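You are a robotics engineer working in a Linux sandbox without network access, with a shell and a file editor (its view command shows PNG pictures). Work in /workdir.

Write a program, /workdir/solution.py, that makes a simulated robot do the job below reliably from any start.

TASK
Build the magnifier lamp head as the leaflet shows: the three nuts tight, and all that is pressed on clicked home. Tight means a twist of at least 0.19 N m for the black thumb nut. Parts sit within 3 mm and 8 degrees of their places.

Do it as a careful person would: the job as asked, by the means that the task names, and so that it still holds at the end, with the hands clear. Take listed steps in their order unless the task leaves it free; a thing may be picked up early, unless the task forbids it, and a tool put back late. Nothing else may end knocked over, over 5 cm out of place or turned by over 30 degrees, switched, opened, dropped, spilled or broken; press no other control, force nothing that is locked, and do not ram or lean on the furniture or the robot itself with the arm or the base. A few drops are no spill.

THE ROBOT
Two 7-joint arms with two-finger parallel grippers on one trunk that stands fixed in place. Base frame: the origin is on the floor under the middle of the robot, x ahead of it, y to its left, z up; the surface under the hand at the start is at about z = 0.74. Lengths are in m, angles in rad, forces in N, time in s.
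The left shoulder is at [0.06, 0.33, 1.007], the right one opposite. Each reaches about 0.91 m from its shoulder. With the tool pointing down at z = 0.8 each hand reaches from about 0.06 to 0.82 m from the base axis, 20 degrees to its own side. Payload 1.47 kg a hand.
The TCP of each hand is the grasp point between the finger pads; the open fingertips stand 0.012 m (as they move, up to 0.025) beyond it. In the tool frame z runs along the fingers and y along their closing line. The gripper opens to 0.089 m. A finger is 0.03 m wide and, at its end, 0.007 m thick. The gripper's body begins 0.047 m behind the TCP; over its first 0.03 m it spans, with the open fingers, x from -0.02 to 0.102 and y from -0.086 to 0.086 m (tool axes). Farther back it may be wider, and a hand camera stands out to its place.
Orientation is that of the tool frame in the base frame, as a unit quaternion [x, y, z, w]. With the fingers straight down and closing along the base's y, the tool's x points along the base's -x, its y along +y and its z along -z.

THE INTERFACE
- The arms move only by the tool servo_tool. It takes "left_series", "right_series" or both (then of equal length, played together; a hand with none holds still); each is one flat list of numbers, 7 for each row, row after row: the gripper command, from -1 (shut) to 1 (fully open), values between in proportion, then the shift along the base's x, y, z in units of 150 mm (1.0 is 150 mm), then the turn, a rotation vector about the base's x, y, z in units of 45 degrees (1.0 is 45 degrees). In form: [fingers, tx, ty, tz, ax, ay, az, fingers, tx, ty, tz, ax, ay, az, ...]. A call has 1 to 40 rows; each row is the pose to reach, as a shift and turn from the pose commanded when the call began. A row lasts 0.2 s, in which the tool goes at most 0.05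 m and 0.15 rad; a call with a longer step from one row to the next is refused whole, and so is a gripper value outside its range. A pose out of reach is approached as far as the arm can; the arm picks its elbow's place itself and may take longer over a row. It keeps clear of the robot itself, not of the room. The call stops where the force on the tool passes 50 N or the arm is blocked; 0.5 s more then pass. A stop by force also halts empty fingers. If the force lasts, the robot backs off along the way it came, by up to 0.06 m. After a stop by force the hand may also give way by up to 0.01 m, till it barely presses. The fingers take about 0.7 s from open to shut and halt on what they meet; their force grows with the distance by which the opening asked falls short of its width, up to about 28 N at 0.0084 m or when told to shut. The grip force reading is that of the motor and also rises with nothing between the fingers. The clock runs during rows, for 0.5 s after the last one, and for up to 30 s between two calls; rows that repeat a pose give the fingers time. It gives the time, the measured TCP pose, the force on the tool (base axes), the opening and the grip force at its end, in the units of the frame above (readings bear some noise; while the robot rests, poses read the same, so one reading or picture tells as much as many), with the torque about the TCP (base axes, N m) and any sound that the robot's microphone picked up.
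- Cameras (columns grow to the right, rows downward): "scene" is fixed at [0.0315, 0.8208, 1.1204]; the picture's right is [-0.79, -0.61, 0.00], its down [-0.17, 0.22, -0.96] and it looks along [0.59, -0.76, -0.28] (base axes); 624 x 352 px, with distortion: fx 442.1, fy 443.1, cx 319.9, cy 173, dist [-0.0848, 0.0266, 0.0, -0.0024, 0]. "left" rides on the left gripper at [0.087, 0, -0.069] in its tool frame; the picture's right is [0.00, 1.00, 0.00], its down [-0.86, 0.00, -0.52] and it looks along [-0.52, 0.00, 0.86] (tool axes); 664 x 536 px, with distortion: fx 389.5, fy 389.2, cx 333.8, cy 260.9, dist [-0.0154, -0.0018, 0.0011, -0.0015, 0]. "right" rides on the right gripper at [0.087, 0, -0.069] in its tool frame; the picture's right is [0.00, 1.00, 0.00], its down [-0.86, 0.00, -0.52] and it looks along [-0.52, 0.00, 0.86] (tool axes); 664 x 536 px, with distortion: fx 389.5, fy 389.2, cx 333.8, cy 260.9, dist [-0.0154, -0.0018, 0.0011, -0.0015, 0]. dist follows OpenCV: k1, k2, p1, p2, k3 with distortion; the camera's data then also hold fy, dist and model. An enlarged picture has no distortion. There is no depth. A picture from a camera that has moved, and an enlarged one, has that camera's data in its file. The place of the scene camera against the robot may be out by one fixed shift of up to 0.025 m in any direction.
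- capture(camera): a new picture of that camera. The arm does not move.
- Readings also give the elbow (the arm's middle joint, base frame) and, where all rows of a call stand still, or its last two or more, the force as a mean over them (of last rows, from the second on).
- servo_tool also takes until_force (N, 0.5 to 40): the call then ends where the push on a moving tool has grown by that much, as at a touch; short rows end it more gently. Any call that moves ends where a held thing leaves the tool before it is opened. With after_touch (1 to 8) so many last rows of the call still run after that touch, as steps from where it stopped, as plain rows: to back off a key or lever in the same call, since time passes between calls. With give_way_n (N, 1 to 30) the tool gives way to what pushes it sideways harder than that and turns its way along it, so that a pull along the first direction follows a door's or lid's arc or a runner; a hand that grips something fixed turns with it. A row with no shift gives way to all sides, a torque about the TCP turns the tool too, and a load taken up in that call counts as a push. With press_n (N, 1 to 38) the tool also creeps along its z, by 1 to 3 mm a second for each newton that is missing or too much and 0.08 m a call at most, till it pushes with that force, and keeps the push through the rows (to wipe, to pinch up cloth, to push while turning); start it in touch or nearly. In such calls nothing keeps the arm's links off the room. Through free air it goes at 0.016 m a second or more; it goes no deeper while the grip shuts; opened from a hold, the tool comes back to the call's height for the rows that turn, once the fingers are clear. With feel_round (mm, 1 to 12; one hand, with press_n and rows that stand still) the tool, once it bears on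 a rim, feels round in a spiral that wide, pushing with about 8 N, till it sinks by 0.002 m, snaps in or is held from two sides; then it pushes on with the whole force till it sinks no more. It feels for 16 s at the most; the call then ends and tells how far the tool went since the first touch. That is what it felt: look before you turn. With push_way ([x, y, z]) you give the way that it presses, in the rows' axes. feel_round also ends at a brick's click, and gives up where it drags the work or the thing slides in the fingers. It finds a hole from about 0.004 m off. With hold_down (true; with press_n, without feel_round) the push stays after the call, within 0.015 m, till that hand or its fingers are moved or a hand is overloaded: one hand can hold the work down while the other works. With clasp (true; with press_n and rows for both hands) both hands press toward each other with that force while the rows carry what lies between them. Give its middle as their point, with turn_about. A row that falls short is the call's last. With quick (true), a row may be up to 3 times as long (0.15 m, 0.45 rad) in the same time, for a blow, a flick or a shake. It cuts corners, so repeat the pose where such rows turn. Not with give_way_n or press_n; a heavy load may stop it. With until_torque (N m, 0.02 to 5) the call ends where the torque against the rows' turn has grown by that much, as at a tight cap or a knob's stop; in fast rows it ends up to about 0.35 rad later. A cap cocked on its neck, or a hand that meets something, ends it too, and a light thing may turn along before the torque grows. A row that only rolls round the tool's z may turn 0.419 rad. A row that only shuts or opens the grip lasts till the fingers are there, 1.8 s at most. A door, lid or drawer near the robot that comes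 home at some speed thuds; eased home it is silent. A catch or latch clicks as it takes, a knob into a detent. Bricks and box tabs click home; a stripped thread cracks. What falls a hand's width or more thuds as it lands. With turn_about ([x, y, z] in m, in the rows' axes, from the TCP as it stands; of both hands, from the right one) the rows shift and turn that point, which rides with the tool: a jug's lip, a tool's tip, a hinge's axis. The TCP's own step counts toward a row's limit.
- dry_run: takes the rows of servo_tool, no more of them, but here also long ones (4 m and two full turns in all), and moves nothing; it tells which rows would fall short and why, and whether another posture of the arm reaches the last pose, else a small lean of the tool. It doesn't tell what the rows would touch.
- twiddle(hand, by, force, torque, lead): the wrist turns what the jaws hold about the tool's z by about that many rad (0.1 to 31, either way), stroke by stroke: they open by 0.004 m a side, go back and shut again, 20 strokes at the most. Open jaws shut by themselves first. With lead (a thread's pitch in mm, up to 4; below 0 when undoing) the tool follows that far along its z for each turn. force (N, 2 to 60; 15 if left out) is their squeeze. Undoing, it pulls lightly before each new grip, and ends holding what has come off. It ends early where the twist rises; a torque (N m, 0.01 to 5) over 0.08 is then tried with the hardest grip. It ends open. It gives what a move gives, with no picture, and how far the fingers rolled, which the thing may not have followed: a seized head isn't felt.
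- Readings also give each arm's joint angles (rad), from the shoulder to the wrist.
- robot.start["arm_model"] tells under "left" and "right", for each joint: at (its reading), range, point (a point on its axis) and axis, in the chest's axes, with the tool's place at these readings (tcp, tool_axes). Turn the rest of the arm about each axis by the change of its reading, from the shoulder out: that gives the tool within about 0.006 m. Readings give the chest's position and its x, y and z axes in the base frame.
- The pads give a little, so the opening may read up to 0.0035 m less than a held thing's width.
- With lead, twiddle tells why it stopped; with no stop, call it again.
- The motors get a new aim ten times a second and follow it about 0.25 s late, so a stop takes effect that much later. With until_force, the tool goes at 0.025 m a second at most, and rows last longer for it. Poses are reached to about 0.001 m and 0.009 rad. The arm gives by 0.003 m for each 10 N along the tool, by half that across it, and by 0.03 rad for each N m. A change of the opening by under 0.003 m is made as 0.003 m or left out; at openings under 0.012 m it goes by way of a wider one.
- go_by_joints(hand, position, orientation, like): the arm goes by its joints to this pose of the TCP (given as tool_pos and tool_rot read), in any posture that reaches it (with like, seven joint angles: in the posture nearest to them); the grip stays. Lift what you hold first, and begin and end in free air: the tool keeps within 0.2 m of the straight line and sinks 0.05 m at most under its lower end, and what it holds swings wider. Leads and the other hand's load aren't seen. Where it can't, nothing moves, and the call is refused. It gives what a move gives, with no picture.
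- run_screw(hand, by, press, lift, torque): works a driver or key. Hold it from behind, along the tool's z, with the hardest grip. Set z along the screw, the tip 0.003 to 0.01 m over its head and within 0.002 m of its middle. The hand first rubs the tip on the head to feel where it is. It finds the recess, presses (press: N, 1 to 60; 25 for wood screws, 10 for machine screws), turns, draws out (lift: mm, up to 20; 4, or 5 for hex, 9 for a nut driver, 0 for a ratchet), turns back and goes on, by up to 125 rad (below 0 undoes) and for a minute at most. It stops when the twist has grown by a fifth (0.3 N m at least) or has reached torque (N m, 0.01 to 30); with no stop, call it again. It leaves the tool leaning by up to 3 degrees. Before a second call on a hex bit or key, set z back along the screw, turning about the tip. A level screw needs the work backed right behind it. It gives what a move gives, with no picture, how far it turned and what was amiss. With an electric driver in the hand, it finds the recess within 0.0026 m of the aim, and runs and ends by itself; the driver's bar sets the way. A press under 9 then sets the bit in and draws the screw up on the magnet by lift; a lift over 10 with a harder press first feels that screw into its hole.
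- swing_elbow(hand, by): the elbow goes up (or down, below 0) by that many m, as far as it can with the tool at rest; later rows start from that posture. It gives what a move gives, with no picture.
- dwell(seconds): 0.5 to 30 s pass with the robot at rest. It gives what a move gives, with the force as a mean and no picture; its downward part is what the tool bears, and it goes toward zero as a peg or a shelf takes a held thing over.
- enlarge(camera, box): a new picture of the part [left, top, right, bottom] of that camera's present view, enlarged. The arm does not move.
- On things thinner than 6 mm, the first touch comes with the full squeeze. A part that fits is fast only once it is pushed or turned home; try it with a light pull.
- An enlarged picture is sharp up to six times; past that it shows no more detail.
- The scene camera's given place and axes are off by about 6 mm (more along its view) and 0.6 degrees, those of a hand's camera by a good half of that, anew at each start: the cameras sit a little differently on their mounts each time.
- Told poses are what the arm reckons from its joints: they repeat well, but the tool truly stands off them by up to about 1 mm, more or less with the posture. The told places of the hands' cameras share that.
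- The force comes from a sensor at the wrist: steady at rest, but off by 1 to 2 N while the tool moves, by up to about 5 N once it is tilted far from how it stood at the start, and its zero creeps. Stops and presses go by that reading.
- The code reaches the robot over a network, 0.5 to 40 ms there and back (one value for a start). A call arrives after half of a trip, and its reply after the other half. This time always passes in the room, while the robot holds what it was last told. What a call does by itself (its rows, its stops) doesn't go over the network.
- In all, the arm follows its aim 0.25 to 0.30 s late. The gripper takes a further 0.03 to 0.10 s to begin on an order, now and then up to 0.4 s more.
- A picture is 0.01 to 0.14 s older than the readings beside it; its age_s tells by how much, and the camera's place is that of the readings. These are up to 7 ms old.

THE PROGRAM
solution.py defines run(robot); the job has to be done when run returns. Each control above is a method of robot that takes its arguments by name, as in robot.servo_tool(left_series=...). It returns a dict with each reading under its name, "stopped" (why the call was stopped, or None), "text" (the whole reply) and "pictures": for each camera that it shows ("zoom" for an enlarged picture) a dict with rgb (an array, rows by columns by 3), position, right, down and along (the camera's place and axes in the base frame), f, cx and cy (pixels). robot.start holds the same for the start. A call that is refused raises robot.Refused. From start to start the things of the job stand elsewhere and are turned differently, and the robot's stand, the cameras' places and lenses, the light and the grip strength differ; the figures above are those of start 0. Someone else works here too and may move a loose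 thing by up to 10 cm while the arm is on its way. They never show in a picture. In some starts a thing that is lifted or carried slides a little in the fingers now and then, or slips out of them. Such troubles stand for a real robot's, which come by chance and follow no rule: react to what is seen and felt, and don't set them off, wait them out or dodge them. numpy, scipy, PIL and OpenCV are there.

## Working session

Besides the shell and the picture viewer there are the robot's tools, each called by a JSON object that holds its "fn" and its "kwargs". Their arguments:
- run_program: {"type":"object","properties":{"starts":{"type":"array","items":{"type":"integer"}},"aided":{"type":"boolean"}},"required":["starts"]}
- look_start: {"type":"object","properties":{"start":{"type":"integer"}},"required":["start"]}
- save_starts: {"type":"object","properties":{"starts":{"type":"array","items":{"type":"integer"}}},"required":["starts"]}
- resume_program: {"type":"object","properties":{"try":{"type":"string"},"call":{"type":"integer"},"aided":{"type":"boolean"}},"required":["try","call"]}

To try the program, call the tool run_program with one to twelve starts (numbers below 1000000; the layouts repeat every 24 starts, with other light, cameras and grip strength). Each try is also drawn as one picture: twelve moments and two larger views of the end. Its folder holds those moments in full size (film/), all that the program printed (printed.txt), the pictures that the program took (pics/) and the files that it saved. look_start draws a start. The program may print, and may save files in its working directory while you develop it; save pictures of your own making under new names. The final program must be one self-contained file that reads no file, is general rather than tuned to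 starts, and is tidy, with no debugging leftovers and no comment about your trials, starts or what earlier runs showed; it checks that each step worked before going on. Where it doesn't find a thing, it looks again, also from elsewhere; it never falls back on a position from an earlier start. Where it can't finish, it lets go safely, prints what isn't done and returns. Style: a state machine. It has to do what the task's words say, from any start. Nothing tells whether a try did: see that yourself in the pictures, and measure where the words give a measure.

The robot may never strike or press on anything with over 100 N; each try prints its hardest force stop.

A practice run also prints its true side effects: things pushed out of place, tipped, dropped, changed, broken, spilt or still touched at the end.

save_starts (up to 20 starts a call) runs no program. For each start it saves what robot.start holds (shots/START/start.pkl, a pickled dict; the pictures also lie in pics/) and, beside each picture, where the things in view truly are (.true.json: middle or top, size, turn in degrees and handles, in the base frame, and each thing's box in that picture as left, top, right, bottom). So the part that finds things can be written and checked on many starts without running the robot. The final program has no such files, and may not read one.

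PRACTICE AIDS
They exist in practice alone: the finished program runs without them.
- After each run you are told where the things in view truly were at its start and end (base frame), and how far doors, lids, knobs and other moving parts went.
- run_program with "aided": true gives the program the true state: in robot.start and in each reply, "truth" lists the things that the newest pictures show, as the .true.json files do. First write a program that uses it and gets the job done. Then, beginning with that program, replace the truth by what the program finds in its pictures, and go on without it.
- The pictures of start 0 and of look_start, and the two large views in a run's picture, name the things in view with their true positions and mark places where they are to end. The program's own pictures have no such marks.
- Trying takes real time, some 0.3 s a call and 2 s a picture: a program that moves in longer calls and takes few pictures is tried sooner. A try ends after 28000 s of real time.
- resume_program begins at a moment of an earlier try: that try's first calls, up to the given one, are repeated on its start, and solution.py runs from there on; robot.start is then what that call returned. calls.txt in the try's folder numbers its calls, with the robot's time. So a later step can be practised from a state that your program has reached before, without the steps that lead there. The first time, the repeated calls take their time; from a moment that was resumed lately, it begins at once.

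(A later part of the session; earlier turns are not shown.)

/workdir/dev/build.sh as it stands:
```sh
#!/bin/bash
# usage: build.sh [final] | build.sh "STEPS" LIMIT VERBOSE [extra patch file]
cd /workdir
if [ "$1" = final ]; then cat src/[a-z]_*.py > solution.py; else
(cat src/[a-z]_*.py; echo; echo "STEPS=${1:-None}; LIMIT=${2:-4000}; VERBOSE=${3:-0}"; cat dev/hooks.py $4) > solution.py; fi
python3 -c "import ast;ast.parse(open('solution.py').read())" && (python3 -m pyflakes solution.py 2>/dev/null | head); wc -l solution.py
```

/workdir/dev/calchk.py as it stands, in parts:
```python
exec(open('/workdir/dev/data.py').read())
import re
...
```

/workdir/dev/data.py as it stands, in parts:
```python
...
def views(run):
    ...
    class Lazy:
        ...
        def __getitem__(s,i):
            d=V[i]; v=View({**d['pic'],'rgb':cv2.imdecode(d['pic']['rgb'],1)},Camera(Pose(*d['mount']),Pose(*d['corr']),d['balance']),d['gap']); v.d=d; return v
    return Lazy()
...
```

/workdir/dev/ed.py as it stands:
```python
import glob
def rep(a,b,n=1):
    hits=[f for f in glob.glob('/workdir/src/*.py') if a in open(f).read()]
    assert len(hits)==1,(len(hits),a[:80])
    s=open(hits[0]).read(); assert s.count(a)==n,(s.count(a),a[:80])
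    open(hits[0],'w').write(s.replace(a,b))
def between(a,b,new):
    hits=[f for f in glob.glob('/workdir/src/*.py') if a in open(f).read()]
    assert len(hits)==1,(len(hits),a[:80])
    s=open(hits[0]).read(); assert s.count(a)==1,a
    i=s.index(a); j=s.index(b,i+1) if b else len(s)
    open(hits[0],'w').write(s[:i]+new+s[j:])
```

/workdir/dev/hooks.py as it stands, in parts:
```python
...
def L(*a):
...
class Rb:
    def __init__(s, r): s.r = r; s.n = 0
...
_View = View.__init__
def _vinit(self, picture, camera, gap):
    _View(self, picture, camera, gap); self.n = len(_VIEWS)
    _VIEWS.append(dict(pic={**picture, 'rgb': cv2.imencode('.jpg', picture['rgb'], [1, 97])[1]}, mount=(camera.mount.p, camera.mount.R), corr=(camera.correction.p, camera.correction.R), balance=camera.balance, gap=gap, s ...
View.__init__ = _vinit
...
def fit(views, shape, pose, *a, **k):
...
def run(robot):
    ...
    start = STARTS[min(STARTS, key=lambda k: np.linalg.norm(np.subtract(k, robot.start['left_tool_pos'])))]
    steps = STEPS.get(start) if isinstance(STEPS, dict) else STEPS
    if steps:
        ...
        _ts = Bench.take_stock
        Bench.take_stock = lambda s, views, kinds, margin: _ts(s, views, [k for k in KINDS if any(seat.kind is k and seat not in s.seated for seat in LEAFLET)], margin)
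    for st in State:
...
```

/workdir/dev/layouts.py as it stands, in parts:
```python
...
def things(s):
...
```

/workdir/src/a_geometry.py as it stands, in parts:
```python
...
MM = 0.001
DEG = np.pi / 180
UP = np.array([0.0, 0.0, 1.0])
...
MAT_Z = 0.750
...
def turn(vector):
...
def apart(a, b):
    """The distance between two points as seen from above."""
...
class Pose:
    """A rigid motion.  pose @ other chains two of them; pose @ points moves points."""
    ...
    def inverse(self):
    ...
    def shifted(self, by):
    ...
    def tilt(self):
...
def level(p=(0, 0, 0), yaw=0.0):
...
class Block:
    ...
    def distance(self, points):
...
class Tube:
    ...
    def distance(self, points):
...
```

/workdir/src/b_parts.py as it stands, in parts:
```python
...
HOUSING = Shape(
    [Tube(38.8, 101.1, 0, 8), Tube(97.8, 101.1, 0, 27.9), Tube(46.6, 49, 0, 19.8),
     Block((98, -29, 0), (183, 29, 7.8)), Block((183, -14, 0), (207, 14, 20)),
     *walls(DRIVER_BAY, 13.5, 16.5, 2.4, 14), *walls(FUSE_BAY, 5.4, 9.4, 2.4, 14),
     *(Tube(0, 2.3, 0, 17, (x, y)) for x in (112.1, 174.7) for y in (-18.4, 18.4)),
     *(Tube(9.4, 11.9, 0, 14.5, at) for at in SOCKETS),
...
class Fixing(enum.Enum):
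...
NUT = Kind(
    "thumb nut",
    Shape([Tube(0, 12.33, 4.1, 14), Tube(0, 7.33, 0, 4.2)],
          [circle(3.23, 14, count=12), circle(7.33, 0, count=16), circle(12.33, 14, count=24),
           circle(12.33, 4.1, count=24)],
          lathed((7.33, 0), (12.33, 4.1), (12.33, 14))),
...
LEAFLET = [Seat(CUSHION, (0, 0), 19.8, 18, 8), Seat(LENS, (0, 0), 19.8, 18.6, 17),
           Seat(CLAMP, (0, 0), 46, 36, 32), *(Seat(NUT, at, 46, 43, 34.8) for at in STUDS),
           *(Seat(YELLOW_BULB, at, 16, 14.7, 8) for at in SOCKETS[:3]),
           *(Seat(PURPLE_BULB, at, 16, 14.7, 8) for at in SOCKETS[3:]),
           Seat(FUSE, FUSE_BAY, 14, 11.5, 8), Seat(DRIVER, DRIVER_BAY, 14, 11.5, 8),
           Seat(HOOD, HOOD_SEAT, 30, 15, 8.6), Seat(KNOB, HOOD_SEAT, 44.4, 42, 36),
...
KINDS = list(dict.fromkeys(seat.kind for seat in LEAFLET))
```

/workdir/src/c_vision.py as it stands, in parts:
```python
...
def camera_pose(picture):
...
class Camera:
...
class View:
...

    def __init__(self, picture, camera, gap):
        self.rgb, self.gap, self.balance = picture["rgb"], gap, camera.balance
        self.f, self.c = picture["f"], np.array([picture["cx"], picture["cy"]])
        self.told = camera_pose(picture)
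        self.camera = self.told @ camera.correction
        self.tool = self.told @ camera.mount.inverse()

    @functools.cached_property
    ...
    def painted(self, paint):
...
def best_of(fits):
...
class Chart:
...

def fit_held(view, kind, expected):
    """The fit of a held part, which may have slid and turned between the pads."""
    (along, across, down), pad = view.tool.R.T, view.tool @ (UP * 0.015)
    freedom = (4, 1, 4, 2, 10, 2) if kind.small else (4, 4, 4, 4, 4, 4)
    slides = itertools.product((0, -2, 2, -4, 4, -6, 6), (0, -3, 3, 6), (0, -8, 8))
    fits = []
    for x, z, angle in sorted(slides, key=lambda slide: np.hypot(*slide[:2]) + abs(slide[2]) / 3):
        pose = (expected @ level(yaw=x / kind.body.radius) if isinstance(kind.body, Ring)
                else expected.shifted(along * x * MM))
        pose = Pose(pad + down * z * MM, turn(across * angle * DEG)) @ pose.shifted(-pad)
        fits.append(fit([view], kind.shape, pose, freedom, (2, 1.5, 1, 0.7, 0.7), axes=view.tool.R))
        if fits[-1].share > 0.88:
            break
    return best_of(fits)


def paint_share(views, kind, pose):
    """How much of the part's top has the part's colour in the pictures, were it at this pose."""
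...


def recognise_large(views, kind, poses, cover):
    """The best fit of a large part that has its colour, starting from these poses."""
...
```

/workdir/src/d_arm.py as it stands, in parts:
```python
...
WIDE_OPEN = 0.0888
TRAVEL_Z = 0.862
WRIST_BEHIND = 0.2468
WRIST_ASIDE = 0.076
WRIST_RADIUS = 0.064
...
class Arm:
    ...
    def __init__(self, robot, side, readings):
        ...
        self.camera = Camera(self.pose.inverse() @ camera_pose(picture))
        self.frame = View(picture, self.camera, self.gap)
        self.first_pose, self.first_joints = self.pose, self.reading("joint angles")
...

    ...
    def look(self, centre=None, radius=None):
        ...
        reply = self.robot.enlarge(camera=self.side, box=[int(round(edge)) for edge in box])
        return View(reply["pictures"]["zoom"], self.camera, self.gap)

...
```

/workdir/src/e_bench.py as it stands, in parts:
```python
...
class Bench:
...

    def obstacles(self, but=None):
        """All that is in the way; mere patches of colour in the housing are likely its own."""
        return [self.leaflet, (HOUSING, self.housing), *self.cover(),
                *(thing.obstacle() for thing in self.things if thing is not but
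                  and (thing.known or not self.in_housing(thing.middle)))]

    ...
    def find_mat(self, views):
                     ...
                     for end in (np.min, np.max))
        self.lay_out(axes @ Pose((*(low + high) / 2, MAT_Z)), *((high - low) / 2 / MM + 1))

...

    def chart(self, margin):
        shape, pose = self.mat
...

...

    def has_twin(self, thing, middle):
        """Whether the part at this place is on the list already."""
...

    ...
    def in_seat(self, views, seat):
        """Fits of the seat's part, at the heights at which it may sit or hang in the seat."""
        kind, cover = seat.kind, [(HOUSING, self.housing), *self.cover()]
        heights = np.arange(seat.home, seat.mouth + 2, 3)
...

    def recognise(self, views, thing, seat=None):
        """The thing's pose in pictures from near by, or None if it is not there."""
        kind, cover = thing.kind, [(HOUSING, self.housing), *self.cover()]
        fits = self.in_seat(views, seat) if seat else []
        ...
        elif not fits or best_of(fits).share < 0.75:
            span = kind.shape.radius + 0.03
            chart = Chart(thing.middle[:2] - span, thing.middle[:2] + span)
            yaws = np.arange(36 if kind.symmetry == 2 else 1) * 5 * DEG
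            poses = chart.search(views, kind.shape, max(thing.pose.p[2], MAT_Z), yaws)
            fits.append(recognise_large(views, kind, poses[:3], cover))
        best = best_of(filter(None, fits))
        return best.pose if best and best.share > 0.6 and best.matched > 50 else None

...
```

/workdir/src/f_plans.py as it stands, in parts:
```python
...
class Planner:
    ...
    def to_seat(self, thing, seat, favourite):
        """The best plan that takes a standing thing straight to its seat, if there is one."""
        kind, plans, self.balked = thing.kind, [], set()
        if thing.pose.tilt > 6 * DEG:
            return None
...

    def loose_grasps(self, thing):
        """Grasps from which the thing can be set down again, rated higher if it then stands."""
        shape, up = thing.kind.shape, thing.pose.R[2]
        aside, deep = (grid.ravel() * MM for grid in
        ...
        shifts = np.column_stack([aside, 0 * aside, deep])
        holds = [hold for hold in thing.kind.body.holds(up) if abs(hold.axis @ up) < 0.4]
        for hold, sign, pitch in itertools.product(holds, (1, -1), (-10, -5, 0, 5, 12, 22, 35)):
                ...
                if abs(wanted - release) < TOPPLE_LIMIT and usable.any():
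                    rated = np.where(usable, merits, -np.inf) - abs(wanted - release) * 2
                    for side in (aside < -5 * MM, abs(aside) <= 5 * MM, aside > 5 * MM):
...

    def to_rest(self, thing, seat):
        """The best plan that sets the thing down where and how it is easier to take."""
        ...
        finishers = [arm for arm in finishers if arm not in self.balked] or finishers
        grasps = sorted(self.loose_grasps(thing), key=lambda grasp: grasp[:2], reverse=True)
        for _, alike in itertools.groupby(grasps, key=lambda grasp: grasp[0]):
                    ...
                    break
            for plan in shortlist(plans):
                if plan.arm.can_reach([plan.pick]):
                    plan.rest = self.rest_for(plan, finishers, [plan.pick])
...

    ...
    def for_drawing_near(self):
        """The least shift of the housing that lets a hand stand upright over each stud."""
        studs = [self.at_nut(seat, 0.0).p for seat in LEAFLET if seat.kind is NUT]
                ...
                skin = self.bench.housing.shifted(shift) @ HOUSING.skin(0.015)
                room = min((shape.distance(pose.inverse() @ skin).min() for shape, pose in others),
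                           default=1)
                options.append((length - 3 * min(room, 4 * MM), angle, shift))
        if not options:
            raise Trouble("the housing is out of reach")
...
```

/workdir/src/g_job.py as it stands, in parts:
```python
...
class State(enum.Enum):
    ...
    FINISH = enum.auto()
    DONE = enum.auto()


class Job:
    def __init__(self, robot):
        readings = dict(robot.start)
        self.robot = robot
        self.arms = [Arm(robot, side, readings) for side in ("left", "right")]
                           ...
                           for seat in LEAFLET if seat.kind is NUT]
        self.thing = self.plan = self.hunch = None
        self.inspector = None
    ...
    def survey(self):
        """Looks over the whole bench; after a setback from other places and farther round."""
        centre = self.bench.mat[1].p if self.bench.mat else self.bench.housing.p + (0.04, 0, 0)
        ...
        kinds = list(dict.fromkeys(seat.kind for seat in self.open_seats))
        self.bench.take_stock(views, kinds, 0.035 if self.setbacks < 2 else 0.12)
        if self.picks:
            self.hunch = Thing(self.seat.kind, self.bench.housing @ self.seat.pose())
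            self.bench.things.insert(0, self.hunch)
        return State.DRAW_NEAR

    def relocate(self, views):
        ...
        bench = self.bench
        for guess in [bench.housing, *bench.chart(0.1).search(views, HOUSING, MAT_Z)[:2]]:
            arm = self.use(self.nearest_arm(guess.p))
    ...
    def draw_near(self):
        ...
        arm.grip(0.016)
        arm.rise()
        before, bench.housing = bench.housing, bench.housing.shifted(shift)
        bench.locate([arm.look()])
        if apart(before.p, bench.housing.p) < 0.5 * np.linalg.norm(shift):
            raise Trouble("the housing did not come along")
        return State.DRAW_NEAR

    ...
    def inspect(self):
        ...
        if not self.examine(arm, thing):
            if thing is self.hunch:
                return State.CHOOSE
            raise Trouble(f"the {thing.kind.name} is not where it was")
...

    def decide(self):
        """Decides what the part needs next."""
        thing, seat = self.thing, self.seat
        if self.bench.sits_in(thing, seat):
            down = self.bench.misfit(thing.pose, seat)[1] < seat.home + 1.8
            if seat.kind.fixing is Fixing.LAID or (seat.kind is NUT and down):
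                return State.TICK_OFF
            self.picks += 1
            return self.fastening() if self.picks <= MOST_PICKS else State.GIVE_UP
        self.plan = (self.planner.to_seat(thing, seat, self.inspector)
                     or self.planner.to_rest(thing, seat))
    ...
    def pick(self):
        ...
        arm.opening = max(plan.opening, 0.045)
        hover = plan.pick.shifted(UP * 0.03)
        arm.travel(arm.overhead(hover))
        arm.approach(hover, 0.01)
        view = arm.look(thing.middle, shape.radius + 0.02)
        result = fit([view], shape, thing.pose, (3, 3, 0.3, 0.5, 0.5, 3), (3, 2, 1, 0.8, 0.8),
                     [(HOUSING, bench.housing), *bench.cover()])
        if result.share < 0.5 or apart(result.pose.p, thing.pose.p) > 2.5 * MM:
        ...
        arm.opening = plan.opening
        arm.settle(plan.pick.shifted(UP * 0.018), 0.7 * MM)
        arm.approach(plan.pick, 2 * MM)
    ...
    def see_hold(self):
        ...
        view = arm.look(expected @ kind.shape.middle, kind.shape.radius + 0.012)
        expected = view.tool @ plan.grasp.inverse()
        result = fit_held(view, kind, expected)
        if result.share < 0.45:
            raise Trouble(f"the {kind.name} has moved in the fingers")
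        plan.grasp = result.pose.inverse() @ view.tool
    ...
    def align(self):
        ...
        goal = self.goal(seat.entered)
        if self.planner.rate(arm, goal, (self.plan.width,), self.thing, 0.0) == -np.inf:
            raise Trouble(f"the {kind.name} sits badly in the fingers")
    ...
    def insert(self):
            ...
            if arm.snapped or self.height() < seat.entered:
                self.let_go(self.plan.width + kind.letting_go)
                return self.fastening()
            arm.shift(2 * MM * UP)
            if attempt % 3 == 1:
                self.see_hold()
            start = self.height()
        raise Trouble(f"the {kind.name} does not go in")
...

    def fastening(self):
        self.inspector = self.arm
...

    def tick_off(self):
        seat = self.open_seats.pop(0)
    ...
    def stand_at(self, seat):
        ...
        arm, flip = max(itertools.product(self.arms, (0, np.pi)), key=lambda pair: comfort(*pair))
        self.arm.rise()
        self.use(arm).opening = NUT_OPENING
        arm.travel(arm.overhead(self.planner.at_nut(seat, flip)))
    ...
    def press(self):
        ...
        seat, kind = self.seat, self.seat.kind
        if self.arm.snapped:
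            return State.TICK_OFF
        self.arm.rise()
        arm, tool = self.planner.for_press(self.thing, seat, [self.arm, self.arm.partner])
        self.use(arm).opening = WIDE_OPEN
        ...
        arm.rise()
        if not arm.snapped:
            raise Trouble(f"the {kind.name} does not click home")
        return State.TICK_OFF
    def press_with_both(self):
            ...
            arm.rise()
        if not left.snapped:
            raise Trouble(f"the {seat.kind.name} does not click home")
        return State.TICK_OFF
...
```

View /tmp/a.png

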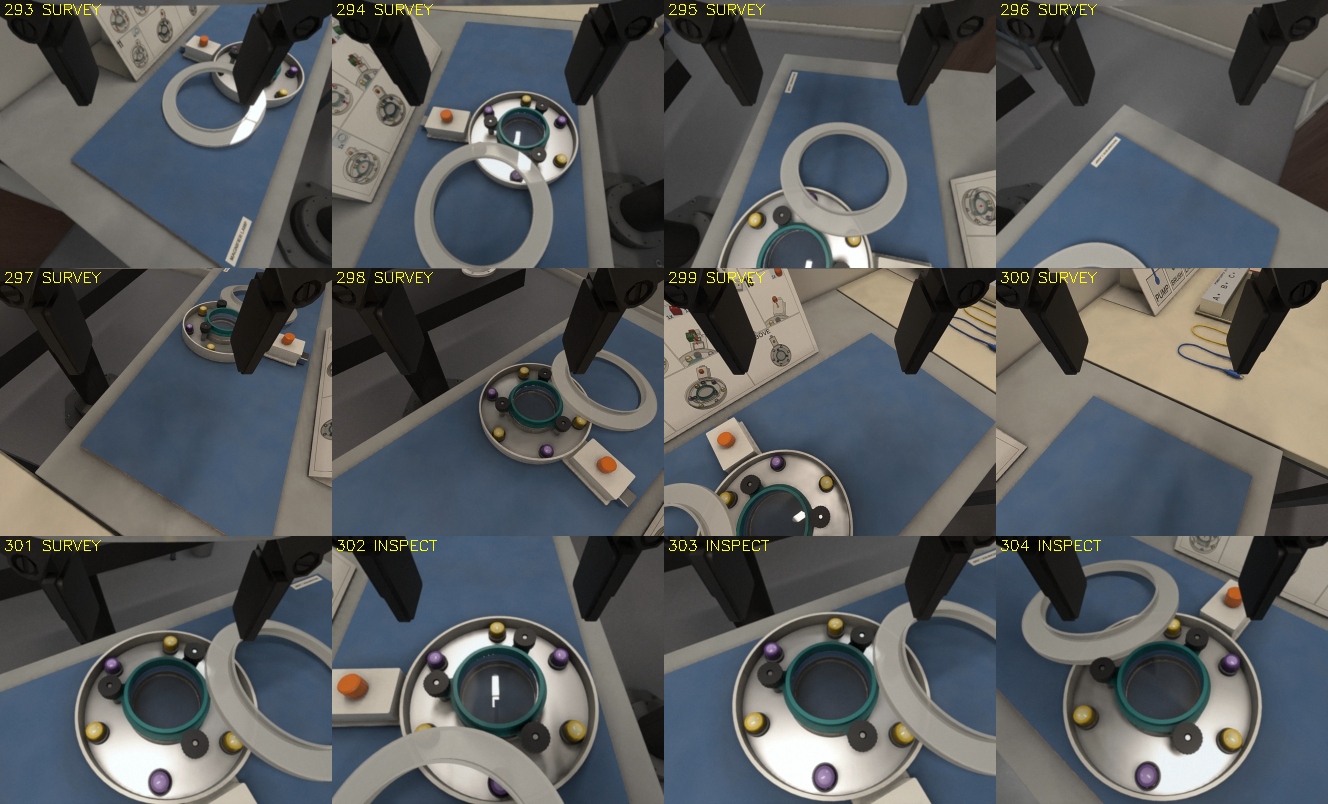

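```bash
cd /workdir && cp -r src src_bak_$(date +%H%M) && cat > /tmp/e1.py <<'EOF'
exec(open('/workdir/dev/ed.py').read())
# 1. the tool's pose comes from the readings
rep('''    def __init__(self, picture, camera, gap):
        self.rgb, self.gap, self.balance = picture["rgb"], gap, camera.balance
''','''    def __init__(self, picture, camera, tool, gap):
        self.rgb, self.balance, self.tool, self.gap = picture["rgb"], camera.balance, tool, gap
''')
rep('''        self.tool = self.told @ camera.mount.inverse()
''','')
rep('View(picture, self.camera, self.gap)','View(picture, self.camera, self.pose, self.gap)')
rep('View(reply["pictures"]["zoom"], self.camera, self.gap)','View(reply["pictures"]["zoom"], self.camera, self.pose, self.gap)')
# 4. where loose parts are sought
between('    def chart(self, margin):','    def has_twin','''    def chart(self):
        shape, pose = self.mat
        half = shape.solids[0].high[:2] + 0.12
        return Chart(pose.p[:2] - half, pose.p[:2] + half)

    def on_table(self, points):
        """Which points are over the table, and not behind the leaflet's foot."""
        shape, pose = self.mat
        x, y, _ = np.moveaxis(pose.inverse() @ points, -1, 0)
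        half_x, half_y, _ = shape.solids[0].high
        back = half_x + np.where(abs(y) < 0.24, 0.012, 0.07)
        return (-half_x - 0.04 < x) & (x < back) & (abs(y) < half_y + 0.06)

    def find_small(self, views, kind):
        """Small patches of the kind's colour, the likeliest first."""
        chart, z = self.chart(), MAT_Z + 5 * MM
        score = chart.blend(views, z, [view.painted(kind.paint) for view in views])
        score = cv2.GaussianBlur(score, (0, 0), 5 * MM / chart.CELL)
        score = cv2.morphologyEx(score, cv2.MORPH_TOPHAT,
                                 cv2.getStructuringElement(cv2.MORPH_ELLIPSE, (41, 41)))
        ground = chart.points(MAT_Z)
        score = score * self.on_table(ground) * np.where(self.in_housing(ground), 0.5, 1)
        places = [np.append(place, z) for place, _ in chart.peaks(score, 0.2, 0.02, most=10)]
        alike = [(shape, pose) for shape, pose in self.obstacles() if shape in
                 [other.shape for other in KINDS if other.paint == kind.paint]]
        return [Thing(kind, Pose(place - kind.shape.middle), known=False) for place in places
                if all(shape.distance(pose.inverse() @ np.append(place[:2], pose.p[2] + 5 * MM))
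                       > 8 * MM for shape, pose in alike)]

    def find_large(self, views, kind):
        def allowed(pose):
            return self.on_table(pose.p) and apart(pose.p, self.housing.p) > 0.02

        result = recognise_large(views, kind, self.chart(), self.scenery(), allowed)
        return [Thing(kind, result.pose)] if result and result.share > 0.3 else []

    def take_stock(self, views, kinds):
        """Lists the loose parts of these kinds."""
        self.things = []
        for kind in sorted(kinds, key=lambda kind: kind.small):
            self.things += (self.find_small if kind.small else self.find_large)(views, kind)

''')
rep('''    def obstacles(self, but=None):
        """All that is in the way; mere patches of colour in the housing are likely its own."""
        return [self.leaflet, (HOUSING, self.housing), *self.cover(),
''','''    def scenery(self):
        return [(HOUSING, self.housing), *self.cover()]

    def obstacles(self, but=None):
        """All that is in the way; mere patches of colour in the housing are likely its own."""
        return [self.leaflet, *self.scenery(),
''')
rep('kind, cover = seat.kind, [(HOUSING, self.housing), *self.cover()]','kind, cover = seat.kind, self.scenery()')
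rep('kind, cover = thing.kind, [(HOUSING, self.housing), *self.cover()]','kind, cover = thing.kind, self.scenery()')
rep('''(3, 2, 1, 0.8, 0.8),
                     [(HOUSING, bench.housing), *bench.cover()])''','''(3, 2, 1, 0.8, 0.8),
                     bench.scenery())''')
rep('''            span = kind.shape.radius + 0.03
            chart = Chart(thing.middle[:2] - span, thing.middle[:2] + span)
            yaws = np.arange(36 if kind.symmetry == 2 else 1) * 5 * DEG
            poses = chart.search(views, kind.shape, max(thing.pose.p[2], MAT_Z), yaws)
            fits.append(recognise_large(views, kind, poses[:3], cover))
''','''            span = kind.shape.radius + 0.04
            chart = Chart(thing.middle[:2] - span, thing.middle[:2] + span)
            fits.append(recognise_large(views, kind, chart, cover))
''')
between('def recognise_large(',None,'''def recognise_large(views, kind, chart, cover, allowed=lambda pose: True):
    """The best fit on the chart of a large part that has its colour.

    It is first sought flat on the mat, and then, picture by picture, askew on other things.
    """
    shape = kind.shape
    yaws = np.arange(36 if kind.symmetry == 2 else 1) * 5 * DEG
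    spins = np.arange(12 if kind.symmetry == 3 else 1) * 10 * DEG

    def refined(poses):
        fits = [best_of(fit(views, shape, pose @ level(yaw=spin), (6, 6, 4, 3, 3, 10),
                            (5, 4, 3, 2, 1.5, 1, 0.8, 0.8), cover) for spin in spins)
                for pose in poses if allowed(pose)]
        return [result for result in fits if paint_share(views, kind, result.pose) > 0.5]

    fits = refined(chart.search(views, shape, MAT_Z, yaws))
    if not fits or best_of(fits).share < 0.6:
        rough = [fit(views, shape, pose, (20, 20, 20, 20, 20, 10),
                     (16, 16, 12, 12, 9, 9, 7, 7, 5, 4, 3, 2), cover)
                 for view, rise in itertools.product(views, (10, 25, 40))
                 for pose in chart.search([view], shape, MAT_Z + rise * MM, yaws)[:3]
                 if allowed(pose)]
        rough.sort(key=lambda result: -result.merit * paint_share(views, kind, result.pose))
        fits += refined(result.pose for result in rough[:3])
    return best_of(fits)
''')
rep('self.bench.take_stock(views, kinds, 0.035 if self.setbacks < 2 else 0.12)','self.bench.take_stock(views, kinds)')
rep('"""Looks over the whole bench; after a setback from other places and farther round."""','"""Looks over the whole bench; after a setback from other sides."""')
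rep('bench.chart(0.1)','bench.chart()')
rep('''            self.hunch = Thing(self.seat.kind, self.bench.housing @ self.seat.pose())
            self.bench.things.insert(0, self.hunch)
''','''            self.bench.things.append(Thing(self.seat.kind, self.bench.housing @ self.seat.pose()))
''')
rep('self.thing = self.plan = self.hunch = None','self.thing = self.plan = None')
rep('            if thing is self.hunch:\n','            if self.setbacks:\n')
rep('self.lay_out(axes @ Pose((*(low + high) / 2, MAT_Z)), *((high - low) / 2 / MM + 1))','self.lay_out(axes @ Pose((*(low + high) / 2, MAT_Z)), *((high - low) / 2 / MM + 2))')
# 6. room for the fingers after the housing is drawn near
rep('''                room = min((shape.distance(pose.inverse() @ skin).min() for shape, pose in others),
                           default=1)
                options.append((length - 3 * min(room, 4 * MM), angle, shift))
''','''                rooms = [shape.distance(pose.inverse() @ skin).min() for shape, pose in others]
                crowding = sum(max(20 * MM - room, 0) + 3 * max(4 * MM - room, 0) for room in rooms)
                options.append((length + 2 * crowding, angle, shift))
''')
rep('''"""The least shift of the housing that lets a hand stand upright over each stud."""''','''"""A small shift of the housing that lets a hand stand upright over each stud.

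        It leaves room for the fingers at the loose parts, as far as that can be.
        """''')
EOF
python3 /tmp/e1.py && python3 - <<'EOF'
import re
s=open('/workdir/dev/data.py').read()
s=s.replace("Camera(Pose(*d['mount']),Pose(*d['corr']),d['balance']),d['gap'])","Camera(Pose(*d['mount']),Pose(*d['corr']),d['balance']),Pose(*d['tool']) if 'tool' in d else camera_pose(d['pic'])@Pose(*d['mount']).inverse(),d['gap'])")
open('/workdir/dev/data.py','w').write(s)
s=open('/workdir/dev/hooks.py').read()
s=s.replace("def _vinit(self, picture, camera, gap):\n    _View(self, picture, camera, gap)","def _vinit(self, picture, camera, tool, gap):\n    _View(self, picture, camera, tool, gap)")
s=s.replace("gap=gap, state=_J.get('state')))","gap=gap, tool=(tool.p, tool.R), state=_J.get('state'), truth=_J.get('truth'), side=_J['job'].arm.side if 'job' in _J else None))")
s=s.replace("lambda s, views, kinds, margin: _ts(s, views, [k for k in KINDS if any(seat.kind is k and seat not in s.seated for seat in LEAFLET)], margin)","lambda s, views, kinds: _ts(s, views, [k for k in KINDS if any(seat.kind is k and seat not in s.seated for seat in LEAFLET)])")
open('/workdir/dev/hooks.py','w').write(s)
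EOF
cat > dev/stock.py <<'EOF'
# stock.py run [k]: redo the k-th survey of a run offline
exec(open('/workdir/dev/data.py').read())
import re
def load(run,k=0):
    V=views(run); lines=open(glob.glob(f'/workdir/runs/{run}*/log.txt')[0]).read().split('\n')
    idx=[i for i,l in enumerate(lines) if ' stock [' in l][k]; l=lines[idx]
    ns=eval(re.search(r'stock (\[.*?\])',l)[1]); f=lambda s:np.array(s.split(),float)
    m=re.search(r'housing \[(.*?)\] tilt.*yaw (\S+) mat \[(.*?)\] \[(.*?)\] (\S+)',l)
    b=Bench(level(f(m[1])*MM,float(m[2])*DEG)); b.lay_out(level(f(m[3])*MM,float(m[5])*DEG),*f(m[4])[:2])
    n=sum(' TICK_OFF ' in q for q in lines[:idx])
    for seat in LEAFLET[:n]: b.seated[seat]=seat.pose()
    return V,b,[V[i] for i in ns],n,l
if __name__=='__main__':
    for a in sys.argv[1:]:
        run,_,k=a.partition(':'); V,b,vs,n,l=load(run,int(k or 0)); t=time.time()
        b.take_stock(vs,list(dict.fromkeys(s.kind for s in LEAFLET[n:])))
        print(a,n,f'{time.time()-t:.0f}s',' '.join(f"{th.kind.name[:4]}({th.middle[0]*1e3:.0f},{th.middle[1]*1e3:.0f}"+(f",{th.middle[2]*1e3:.0f},T{th.pose.tilt/DEG:.0f})" if th.known else ")") for th in b.things))
EOF
nproc; python3 dev/stock.py 029_start0:5 029_start0:6 029_start0:2 029_start0:3 029_start5:0 029_start5:1 029_start5:2 029_start9:0
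```

```text
2
029_start0:5 16 24s diff(650,203,777,T10)
029_start0:6 16 24s diff(650,203,777,T10)
029_start0:2 2 10s clam(720,-121,757,T0) neck(769,138,768,T1) diff(680,312,760,T0) thum(475,191) thum(566,-193) thum(472,-16) thum(449,-343) thum(449,-391) thum(520,2) thum(601,-46) thum(689,114) thum(607,159) yell(502,287) yell(539,197) yell(626,464) purp(488,345) purp(508,426) purp(551,473) fuse(670,-231) lamp(611,-108) dimm(770,-21)
029_start0:3 3 4s neck(769,138,769,T1) diff(680,313,759,T1) thum(475,191) thum(566,-193) thum(469,-18) thum(449,-127) thum(521,0) thum(449,-211) thum(520,110) thum(694,5) thum(605,-46) thum(449,44) yell(502,287) yell(539,198) yell(626,464) purp(487,345) purp(508,425) purp(553,473) fuse(670,-231) lamp(607,-109) dimm(770,-21)
029_start5:0 0 91s cush(779,-211,754,T0) magn(573,-128,757,T0) clam(711,-25,757,T1) neck(769,238,769,T1) diff(696,419,759,T1) thum(496,-146) thum(529,-44) thum(511,15) thum(605,55) thum(599,259) thum(521,216) yell(559,478) yell(617,568) yell(560,286) purp(535,427) purp(506,474) purp(485,571) fuse(686,-135) lamp(616,3) dimm(769,81)
029_start5:1 5 55s neck(769,240,769,T1) diff(696,420,759,T0) thum(449,-242) thum(608,-53) thum(449,-189) thum(449,46) thum(449,-80) thum(521,102) thum(449,363) thum(449,9) thum(449,-300) thum(517,207) yell(619,570) yell(559,478) yell(562,286) purp(536,427) purp(508,474) purp(488,571) fuse(686,-135) lamp(623,9) dimm(767,81)
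029_start5:2 5 54s neck(768,238,770,T0) diff(696,420,760,T1) thum(607,-56) thum(517,105) thum(449,-65) thum(523,217) thum(449,-234) thum(686,219) thum(601,57) thum(449,90) thum(449,-294) yell(614,570) yell(559,477) yell(560,286) purp(535,429) purp(508,474) purp(485,573) fuse(686,-135) lamp(616,4) dimm(769,82)
029_start9:0 0 77s cush(785,-354,754,T1) magn(672,-323,757,T0) clam(822,-181,756,T1) neck(817,87,770,T0) diff(746,268,760,T1) thum(549,-155) thum(588,-310) thum(642,-400) thum(657,109) thum(499,-164) yell(514,301) yell(576,217) yell(652,139) purp(540,418) purp(520,41) purp(550,337) fuse(718,-208) lamp(694,-142) dimm(820,-73)
```

```bash
cd /workdir && cat > /tmp/e2.py <<'EOF'
exec(open('/workdir/dev/ed.py').read())
rep('(-half_x - 0.04 < x)','(-half_x - 0.026 < x)')
rep('best_of(fits).share < 0.6:\n        rough','best_of(fits).share < 0.45:\n        rough')
EOF
python3 /tmp/e2.py; (python3 dev/stock.py 029_start0:0 029_start0:2 029_start0:3 029_start5:1 029_start5:2 029_start9:0 > /tmp/s1.txt &  python3 dev/stock.py 029_start1:0 029_start2:0 029_start3:0 029_start4:0 029_start11:0 028_start6:0 > /tmp/s2.txt; wait); cat /tmp/s1.txt /tmp/s2.txt
```

```text
029_start0:0 0 10s cush(712,-313,754,T0) magn(526,-308,758,T0) clam(731,-132,756,T0) neck(769,138,768,T1) diff(680,313,759,T1) thum(470,-19) thum(475,189) thum(566,-195) thum(605,-46) yell(502,287) yell(539,197) yell(626,464) purp(488,345) purp(508,425) purp(553,473) fuse(670,-231) lamp(610,-109) dimm(770,-21)
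029_start0:2 2 12s clam(720,-121,757,T0) neck(769,138,768,T1) diff(680,312,760,T0) thum(475,191) thum(566,-193) thum(472,-16) thum(520,2) thum(601,-46) thum(689,114) thum(607,159) thum(523,114) thum(860,513) yell(502,287) yell(539,197) yell(626,464) purp(488,345) purp(508,426) purp(551,473) fuse(670,-231) lamp(611,-108) dimm(770,-21)
029_start0:3 3 5s neck(769,138,769,T1) diff(680,313,759,T1) thum(475,191) thum(566,-193) thum(469,-18) thum(521,0) thum(520,110) thum(694,5) thum(605,-46) thum(542,-30) thum(598,158) thum(689,116) yell(502,287) yell(539,198) yell(626,464) purp(487,345) purp(508,425) purp(553,473) fuse(670,-231) lamp(607,-109) dimm(770,-21)
029_start5:1 5 39s neck(769,240,769,T1) diff(696,420,759,T0) thum(608,-53) thum(521,102) thum(517,207) thum(532,79) thum(556,63) thum(610,55) thum(593,259) thum(559,250) thum(655,249) thum(694,108) yell(619,570) yell(559,478) yell(562,286) purp(536,427) purp(508,474) purp(488,571) fuse(686,-135) lamp(623,9) dimm(767,81)
029_start5:2 5 4s neck(768,238,770,T0) diff(696,420,760,T1) thum(607,-56) thum(517,105) thum(523,217) thum(686,219) thum(601,57) thum(560,259) thum(568,288) thum(751,615) yell(614,570) yell(559,477) yell(560,286) purp(535,429) purp(508,474) purp(485,573) fuse(686,-135) lamp(616,4) dimm(769,82)
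029_start9:0 0 38s cush(785,-354,754,T1) magn(672,-323,757,T0) clam(822,-181,756,T1) neck(817,87,770,T0) diff(746,268,760,T1) thum(549,-155) thum(588,-310) thum(642,-400) thum(657,109) yell(514,301) yell(576,217) yell(652,139) purp(540,418) purp(520,41) purp(550,337) fuse(718,-208) lamp(694,-142) dimm(820,-73)
029_start1:0 0 12s cush(789,-276,754,T0) magn(635,-299,757,T2) clam(731,-132,756,T0) neck(770,138,768,T1) diff(697,320,760,T0) thum(479,38) thum(540,-94) thum(630,-190) thum(603,-46) thum(606,160) yell(489,293) yell(524,346) yell(566,212) purp(474,343) purp(566,260) purp(495,424) fuse(548,-251) lamp(636,-91) dimm(771,-22)
029_start2:0 0 27s cush(747,-272,755,T0) magn(602,-278,758,T1) clam(732,-132,757,T0) neck(769,138,769,T0) diff(725,411,759,T1) thum(501,-186) thum(531,-144) thum(475,-246) yell(469,434) yell(499,470) yell(567,195) purp(520,389) purp(538,465) purp(468,87) fuse(498,-301) lamp(831,-268) dimm(771,-21)
029_start3:0 0 13s cush(784,-182,755,T0) magn(620,-173,757,T1) clam(731,-33,757,T0) neck(770,237,768,T2) diff(703,444,759,T0) thum(501,26) thum(502,-105) thum(529,-43) thum(606,54) thum(606,258) thum(520,212) yell(507,402) yell(471,387) yell(649,308) purp(493,579) purp(538,474) purp(496,519) fuse(606,-70) lamp(588,24) dimm(645,-36)
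029_start4:0 0 27s cush(739,-233,754,T0) magn(620,-223,756,T3) clam(732,-82,756,T0) neck(769,188,768,T1) diff(696,370,759,T0) thum(560,-41) thum(572,-300) thum(608,-131) thum(605,4) thum(522,49) yell(483,237) yell(647,505) yell(536,246) purp(486,375) purp(491,463) purp(471,333) fuse(537,-101) lamp(474,-102) dimm(473,96)
029_start11:0 0 47s cush(546,-349,755,T0) magn(731,-313,758,T0) clam(782,-184,756,T0) neck(819,87,766,T1) diff(753,366,759,T0) thum(596,198) thum(524,51) thum(561,-258) thum(653,-96) thum(570,-46) thum(659,108) yell(542,303) yell(681,161) yell(578,413) purp(663,210) purp(518,419) purp(519,134) fuse(686,-238) lamp(519,-148) dimm(701,-183)
028_start6:0 0 13s cush(747,-323,754,T0) magn(621,-323,758,T0) clam(731,-183,757,T0) neck(769,87,769,T1) diff(697,269,760,T0) thum(541,-358) thum(478,-174) thum(604,-195) yell(499,249) yell(539,147) yell(470,393) purp(467,351) purp(475,-124) purp(557,399) fuse(569,-252) lamp(476,96) dimm(770,-72)
```

```bash
cd /workdir && cat > /tmp/e3.py <<'EOF'
exec(open('/workdir/dev/ed.py').read())
between('def fit_held(','def paint_share','''def fit_held(view, kind, expected):
    """The fit of a held part.  A ring shows enough to be found where it has slid in the pads."""
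    still = fit([view], kind.shape, expected, (1, 0.5, 1, 1, 4, 1), (1.5, 1, 0.7, 0.7),
                axes=view.tool.R)
    if still.share > 0.75 or not isinstance(kind.body, Ring):
        return still
    (_, across, down), pad = view.tool.R.T, view.tool @ (UP * 0.015)
    fits = []
    for x, z, angle in itertools.product((0, -2, 2, -4, 4, -6, 6), (0, -3, 3, 6), (0, -8, 8)):
        pose = expected.shifted(-pad) @ level(yaw=x / kind.body.radius)
        pose = Pose(pad + down * z * MM, turn(across * angle * DEG)) @ pose
        fits.append(fit([view], kind.shape, pose, (4,) * 6, (2, 1.5, 1, 0.7, 0.7)))
    return best_of([still, *(result for result in fits if result.share > 0.8)])


''')
rep('''        expected = view.tool @ plan.grasp.inverse()
        result = fit_held(view, kind, expected)
        if result.share < 0.45:
''','''        result = fit_held(view, kind, view.tool @ plan.grasp.inverse())
        if result.share < 0.6 - 0.04 * self.setbacks:
''')
rep('self.planner.rate(arm, goal, (self.plan.width,), self.thing, 0.0) == -np.inf','self.planner.rate(arm, goal, (self.plan.width,), self.thing, -1.5 * MM) == -np.inf')
# 3. look before pressing
rep('''                self.let_go(self.plan.width + kind.letting_go)
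                return self.fastening()
''','''                self.let_go(self.plan.width + kind.letting_go)
                if kind is NUT:
                    return State.RUN_DOWN
                self.inspector = arm
                return State.TICK_OFF if arm.snapped else State.INSPECT
''')
between('    def fastening(self):','    def tick_off','')
between('''        if self.bench.sits_in(thing, seat):
            down''','        self.plan = (self.planner.to_seat','''        if self.bench.sits_in(thing, seat):
            if seat.kind.fixing is Fixing.LAID or (seat.kind is NUT and self.looks_home(1.8)):
                return State.TICK_OFF
            self.picks += 1
            return FASTENING[seat.kind.fixing] if self.picks <= MOST_PICKS else State.GIVE_UP
''')
rep('''    def decide(self):
''','''    def looks_home(self, within):
        """Whether the part was last seen within so many mm of its final height."""
        return self.bench.misfit(self.thing.pose, self.seat)[1] < self.seat.home + within

    def decide(self):
''')
rep('''    DONE = enum.auto()

''','''    DONE = enum.auto()


FASTENING = {Fixing.SCREWED: State.RUN_DOWN, Fixing.PRESSED: State.PRESS,
             Fixing.PRESSED_BY_BOTH: State.PRESS_WITH_BOTH}

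''')
rep('''        if self.arm.snapped:
            return State.TICK_OFF
        self.arm.rise()
        arm, tool''','''        self.arm.rise()
        arm, tool''')
rep('''        if not arm.snapped:
            raise Trouble(f"the {kind.name} does not click home")''','''        if not (arm.snapped or self.looks_home(1.0)):
            raise Trouble(f"the {kind.name} does not click home")''')
rep('''        if not left.snapped:
            raise''','''        if not (left.snapped or self.looks_home(1.0)):
            raise''')
# 5. things that lie askew
rep('''"""The best plan that takes a standing thing straight to its seat, if there is one."""''','''"""The best plan that takes an upright thing straight to its seat, if there is one."""''')
rep('if thing.pose.tilt > 6 * DEG:','if thing.pose.tilt > (6 if kind.small else 40) * DEG:')
rep('''        hover = plan.pick.shifted(UP * 0.03)
''','''        across = plan.pick.R[:, 1]
        away = UP - across * across[2]
        hover = plan.pick.shifted(away * 0.03)
''')
rep('arm.settle(plan.pick.shifted(UP * 0.018), 0.7 * MM)','arm.settle(plan.pick.shifted(away * 0.018), 0.7 * MM)')
rep('''        arm.rise()
        self.feel_hold()
        return State.SET_DOWN if plan.rest''','''        arm.rise()
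        sag = LOAD_Z - (arm.pose @ plan.grasp.inverse() @ shape.points)[:, 2].min()
        if sag > 0:
            arm.shift(UP * sag, 0.013)
        self.feel_hold()
        return State.SET_DOWN if plan.rest''')
rep('TRAVEL_Z = 0.862\n','TRAVEL_Z = 0.862\nLOAD_Z = 0.82\n')
# 7. more grasps
rep('''        """Grasps from which the thing can be set down again, rated higher if it then stands."""
''','''        """Families of grasps from which the thing can be set down again.

        Gives for each whether the thing then stands, its grasps with their merits, best first,
        their width, and the tool's pitch at the release.
        """
''')
rep('''        holds = [hold for hold in thing''','''        bands = 10 * np.round(aside / (7.5 * MM)) + np.round(deep / (6 * MM))
        holds = [hold for hold in thing''')
between('''                    rated = np.where(usable, merits''','    def to_rest','''                    order = np.flatnonzero(usable)[np.argsort(-merits[usable])]
                    firsts = order[np.sort(np.unique(bands[order], return_index=True)[1])]
                    grasps = [(merits[i] - 2 * abs(wanted - release), base @ Pose(shifts[i]))
                              for i in firsts]
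                    yield quarters == 0, grasps, hold.width, release

    def feasible(self, arm, thing, grasps, width, release):
        """Plans for those grasps of a family that the arm can make."""
        for merit, grasp in grasps:
            plan = Plan(arm, thing, grasp, width, width + 10 * MM, merit, release_pitch=release)
            plan.merit += self.rate(arm, plan.pick, (width, plan.opening), thing, 1.5 * MM) / 2
            if plan.merit > -np.inf:
                yield plan

''')
between('''        grasps = sorted(self.loose_grasps(thing)''','''            for plan in shortlist(plans):
                if plan.arm.can_reach([plan.pick]):''','''        families = sorted(self.loose_grasps(thing), key=lambda family: -family[1][0][0])
        for stands in (True, False):
            plans = []
            for (upright, *family), arm in itertools.product(families, self.arms):
                if upright == stands and len(plans) < 60:
                    plans += itertools.islice(self.feasible(arm, thing, *family), 2)
''')
EOF
python3 /tmp/e3.py && dev/build.sh None 4500 0 && sed -n '/def loose_grasps/,/def rest_for/p' src/f_plans.py | tail -42; ls dev
```

```text
2477 solution.py
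                wanted = pitch * DEG if quarters is None else wrap(pitch_of(R) - quarters * 90 * DEG)
                release = np.clip(wanted, *PITCH_RANGE)
                upward = attitude(0.0, release)[2]
                foot = (base.inverse() @ shape.points @ upward).min() - shifts @ upward
                usable = ((cover > 0.15) & (height > 1.8 * MM)
                          & ((tool_points(hold.width) @ upward).min() - foot > 2 * MM))
                if abs(wanted - release) < TOPPLE_LIMIT and usable.any():
                    order = np.flatnonzero(usable)[np.argsort(-merits[usable])]
                    firsts = order[np.sort(np.unique(bands[order], return_index=True)[1])]
                    grasps = [(merits[i] - 2 * abs(wanted - release), base @ Pose(shifts[i]))
                              for i in firsts]
                    yield quarters == 0, grasps, hold.width, release

    def feasible(self, arm, thing, grasps, width, release):
        """Plans for those grasps of a family that the arm can make."""
        for merit, grasp in grasps:
            plan = Plan(arm, thing, grasp, width, width + 10 * MM, merit, release_pitch=release)
            plan.merit += self.rate(arm, plan.pick, (width, plan.opening), thing, 1.5 * MM) / 2
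            if plan.merit > -np.inf:
                yield plan

    def to_rest(self, thing, seat):
        """The best plan that sets the thing down where and how it is easier to take."""
        finishers = [arm for arm in self.arms
                     if any(ratings for *_, ratings in self.seatings(arm, seat, thing))]
        if not finishers:
            raise Trouble(f"no hand can get to the seat of the {thing.kind.name}")
        finishers = [arm for arm in finishers if arm not in self.balked] or finishers
        families = sorted(self.loose_grasps(thing), key=lambda family: -family[1][0][0])
        for stands in (True, False):
            plans = []
            for (upright, *family), arm in itertools.product(families, self.arms):
                if upright == stands and len(plans) < 60:
                    plans += itertools.islice(self.feasible(arm, thing, *family), 2)
            for plan in shortlist(plans):
                if plan.arm.can_reach([plan.pick]):
                    plan.rest = self.rest_for(plan, finishers, [plan.pick])
                    if plan.rest:
                        return plan
        return None

    def rest_for(self, plan, finishers, before=()):
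build.sh
cal.pkl
cal0.npy
calchk.py
collect.py
data.py
dims.py
ed.py
geo.py
hooks.py
layouts.py
lg.sh
m1.py
m2.py
m3.py
m4.py
m5.py
mkresume.py
mkset.py
nutmap.py
probe_t.py
set.pkl
show.py
small.pkl
stock.py
t1.py
t2.py
t3.py
t4.py
t5.py
t6.py
t7.py
t8.py
top.py
tplan.py
trec.py
```

```bash
cd /workdir && cat > dev/faults.py <<'EOF'
# FAULTS: start -> {step index: [(dx, dy) in the housing's frame, ...]}
_align = Job.align
def _fa(s):
    todo = FAULTS.get(_J['start'], {}).get(LEAFLET.index(s.seat), [])
    if todo:
        dx, dy = todo.pop(0); arm = s.arm
        goal = s.goal(s.seat.mouth).shifted(s.bench.housing.R @ (np.array([dx - s.seat.at[0], dy - s.seat.at[1], 0]) * MM))
        arm.travel(arm.overhead(goal)); arm.rest()
        L('  FAULT drop', s.seat.kind.name, dx, dy); arm.grip(s.plan.width + 0.012); arm.rest(); arm.grip(0.0)
    return _align(s)
Job.align = _fa
_tg = Job.tighten
Job.tighten = lambda s: _tg(s) if LEAFLET[5] in s.bench.seated else (s.twists_due.clear(), State.CHOOSE)[1]
EOF
sed -i "s/    steps = STEPS.get(start)/    _J['start'] = start\n    steps = STEPS.get(start)/" dev/hooks.py
cat > /tmp/f1.py <<'EOF'
FAULTS = {1: {0: [(70, 50), (20, 10)]}, 2: {1: [(30, 20), (-60, -70)]}, 3: {2: [(20, 30), (0, 110)]}, 4: {14: [(110, 30), (40, 60)]}, 6: {16: [(30, 40), (-20, -90)]},
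  7: {6: [(70, 30)], 9: [(0, 0)]}, 8: {12: [(150, 0)], 13: [(80, 0)]}, 10: {15: [(153, 0), (60, -60)]}, 12: {3: [(60, 15), (10, 10)]}}
EOF
cat dev/faults.py >> /tmp/f1.py
dev/build.sh "{1:[0],2:[0,1],3:[0,1,2],4:[14],6:[16],7:[6,9],8:[12,13],10:[14,15],12:[0,1,2,3]}" 1100 0 /tmp/f1.py
```

```text
2493 solution.py
```

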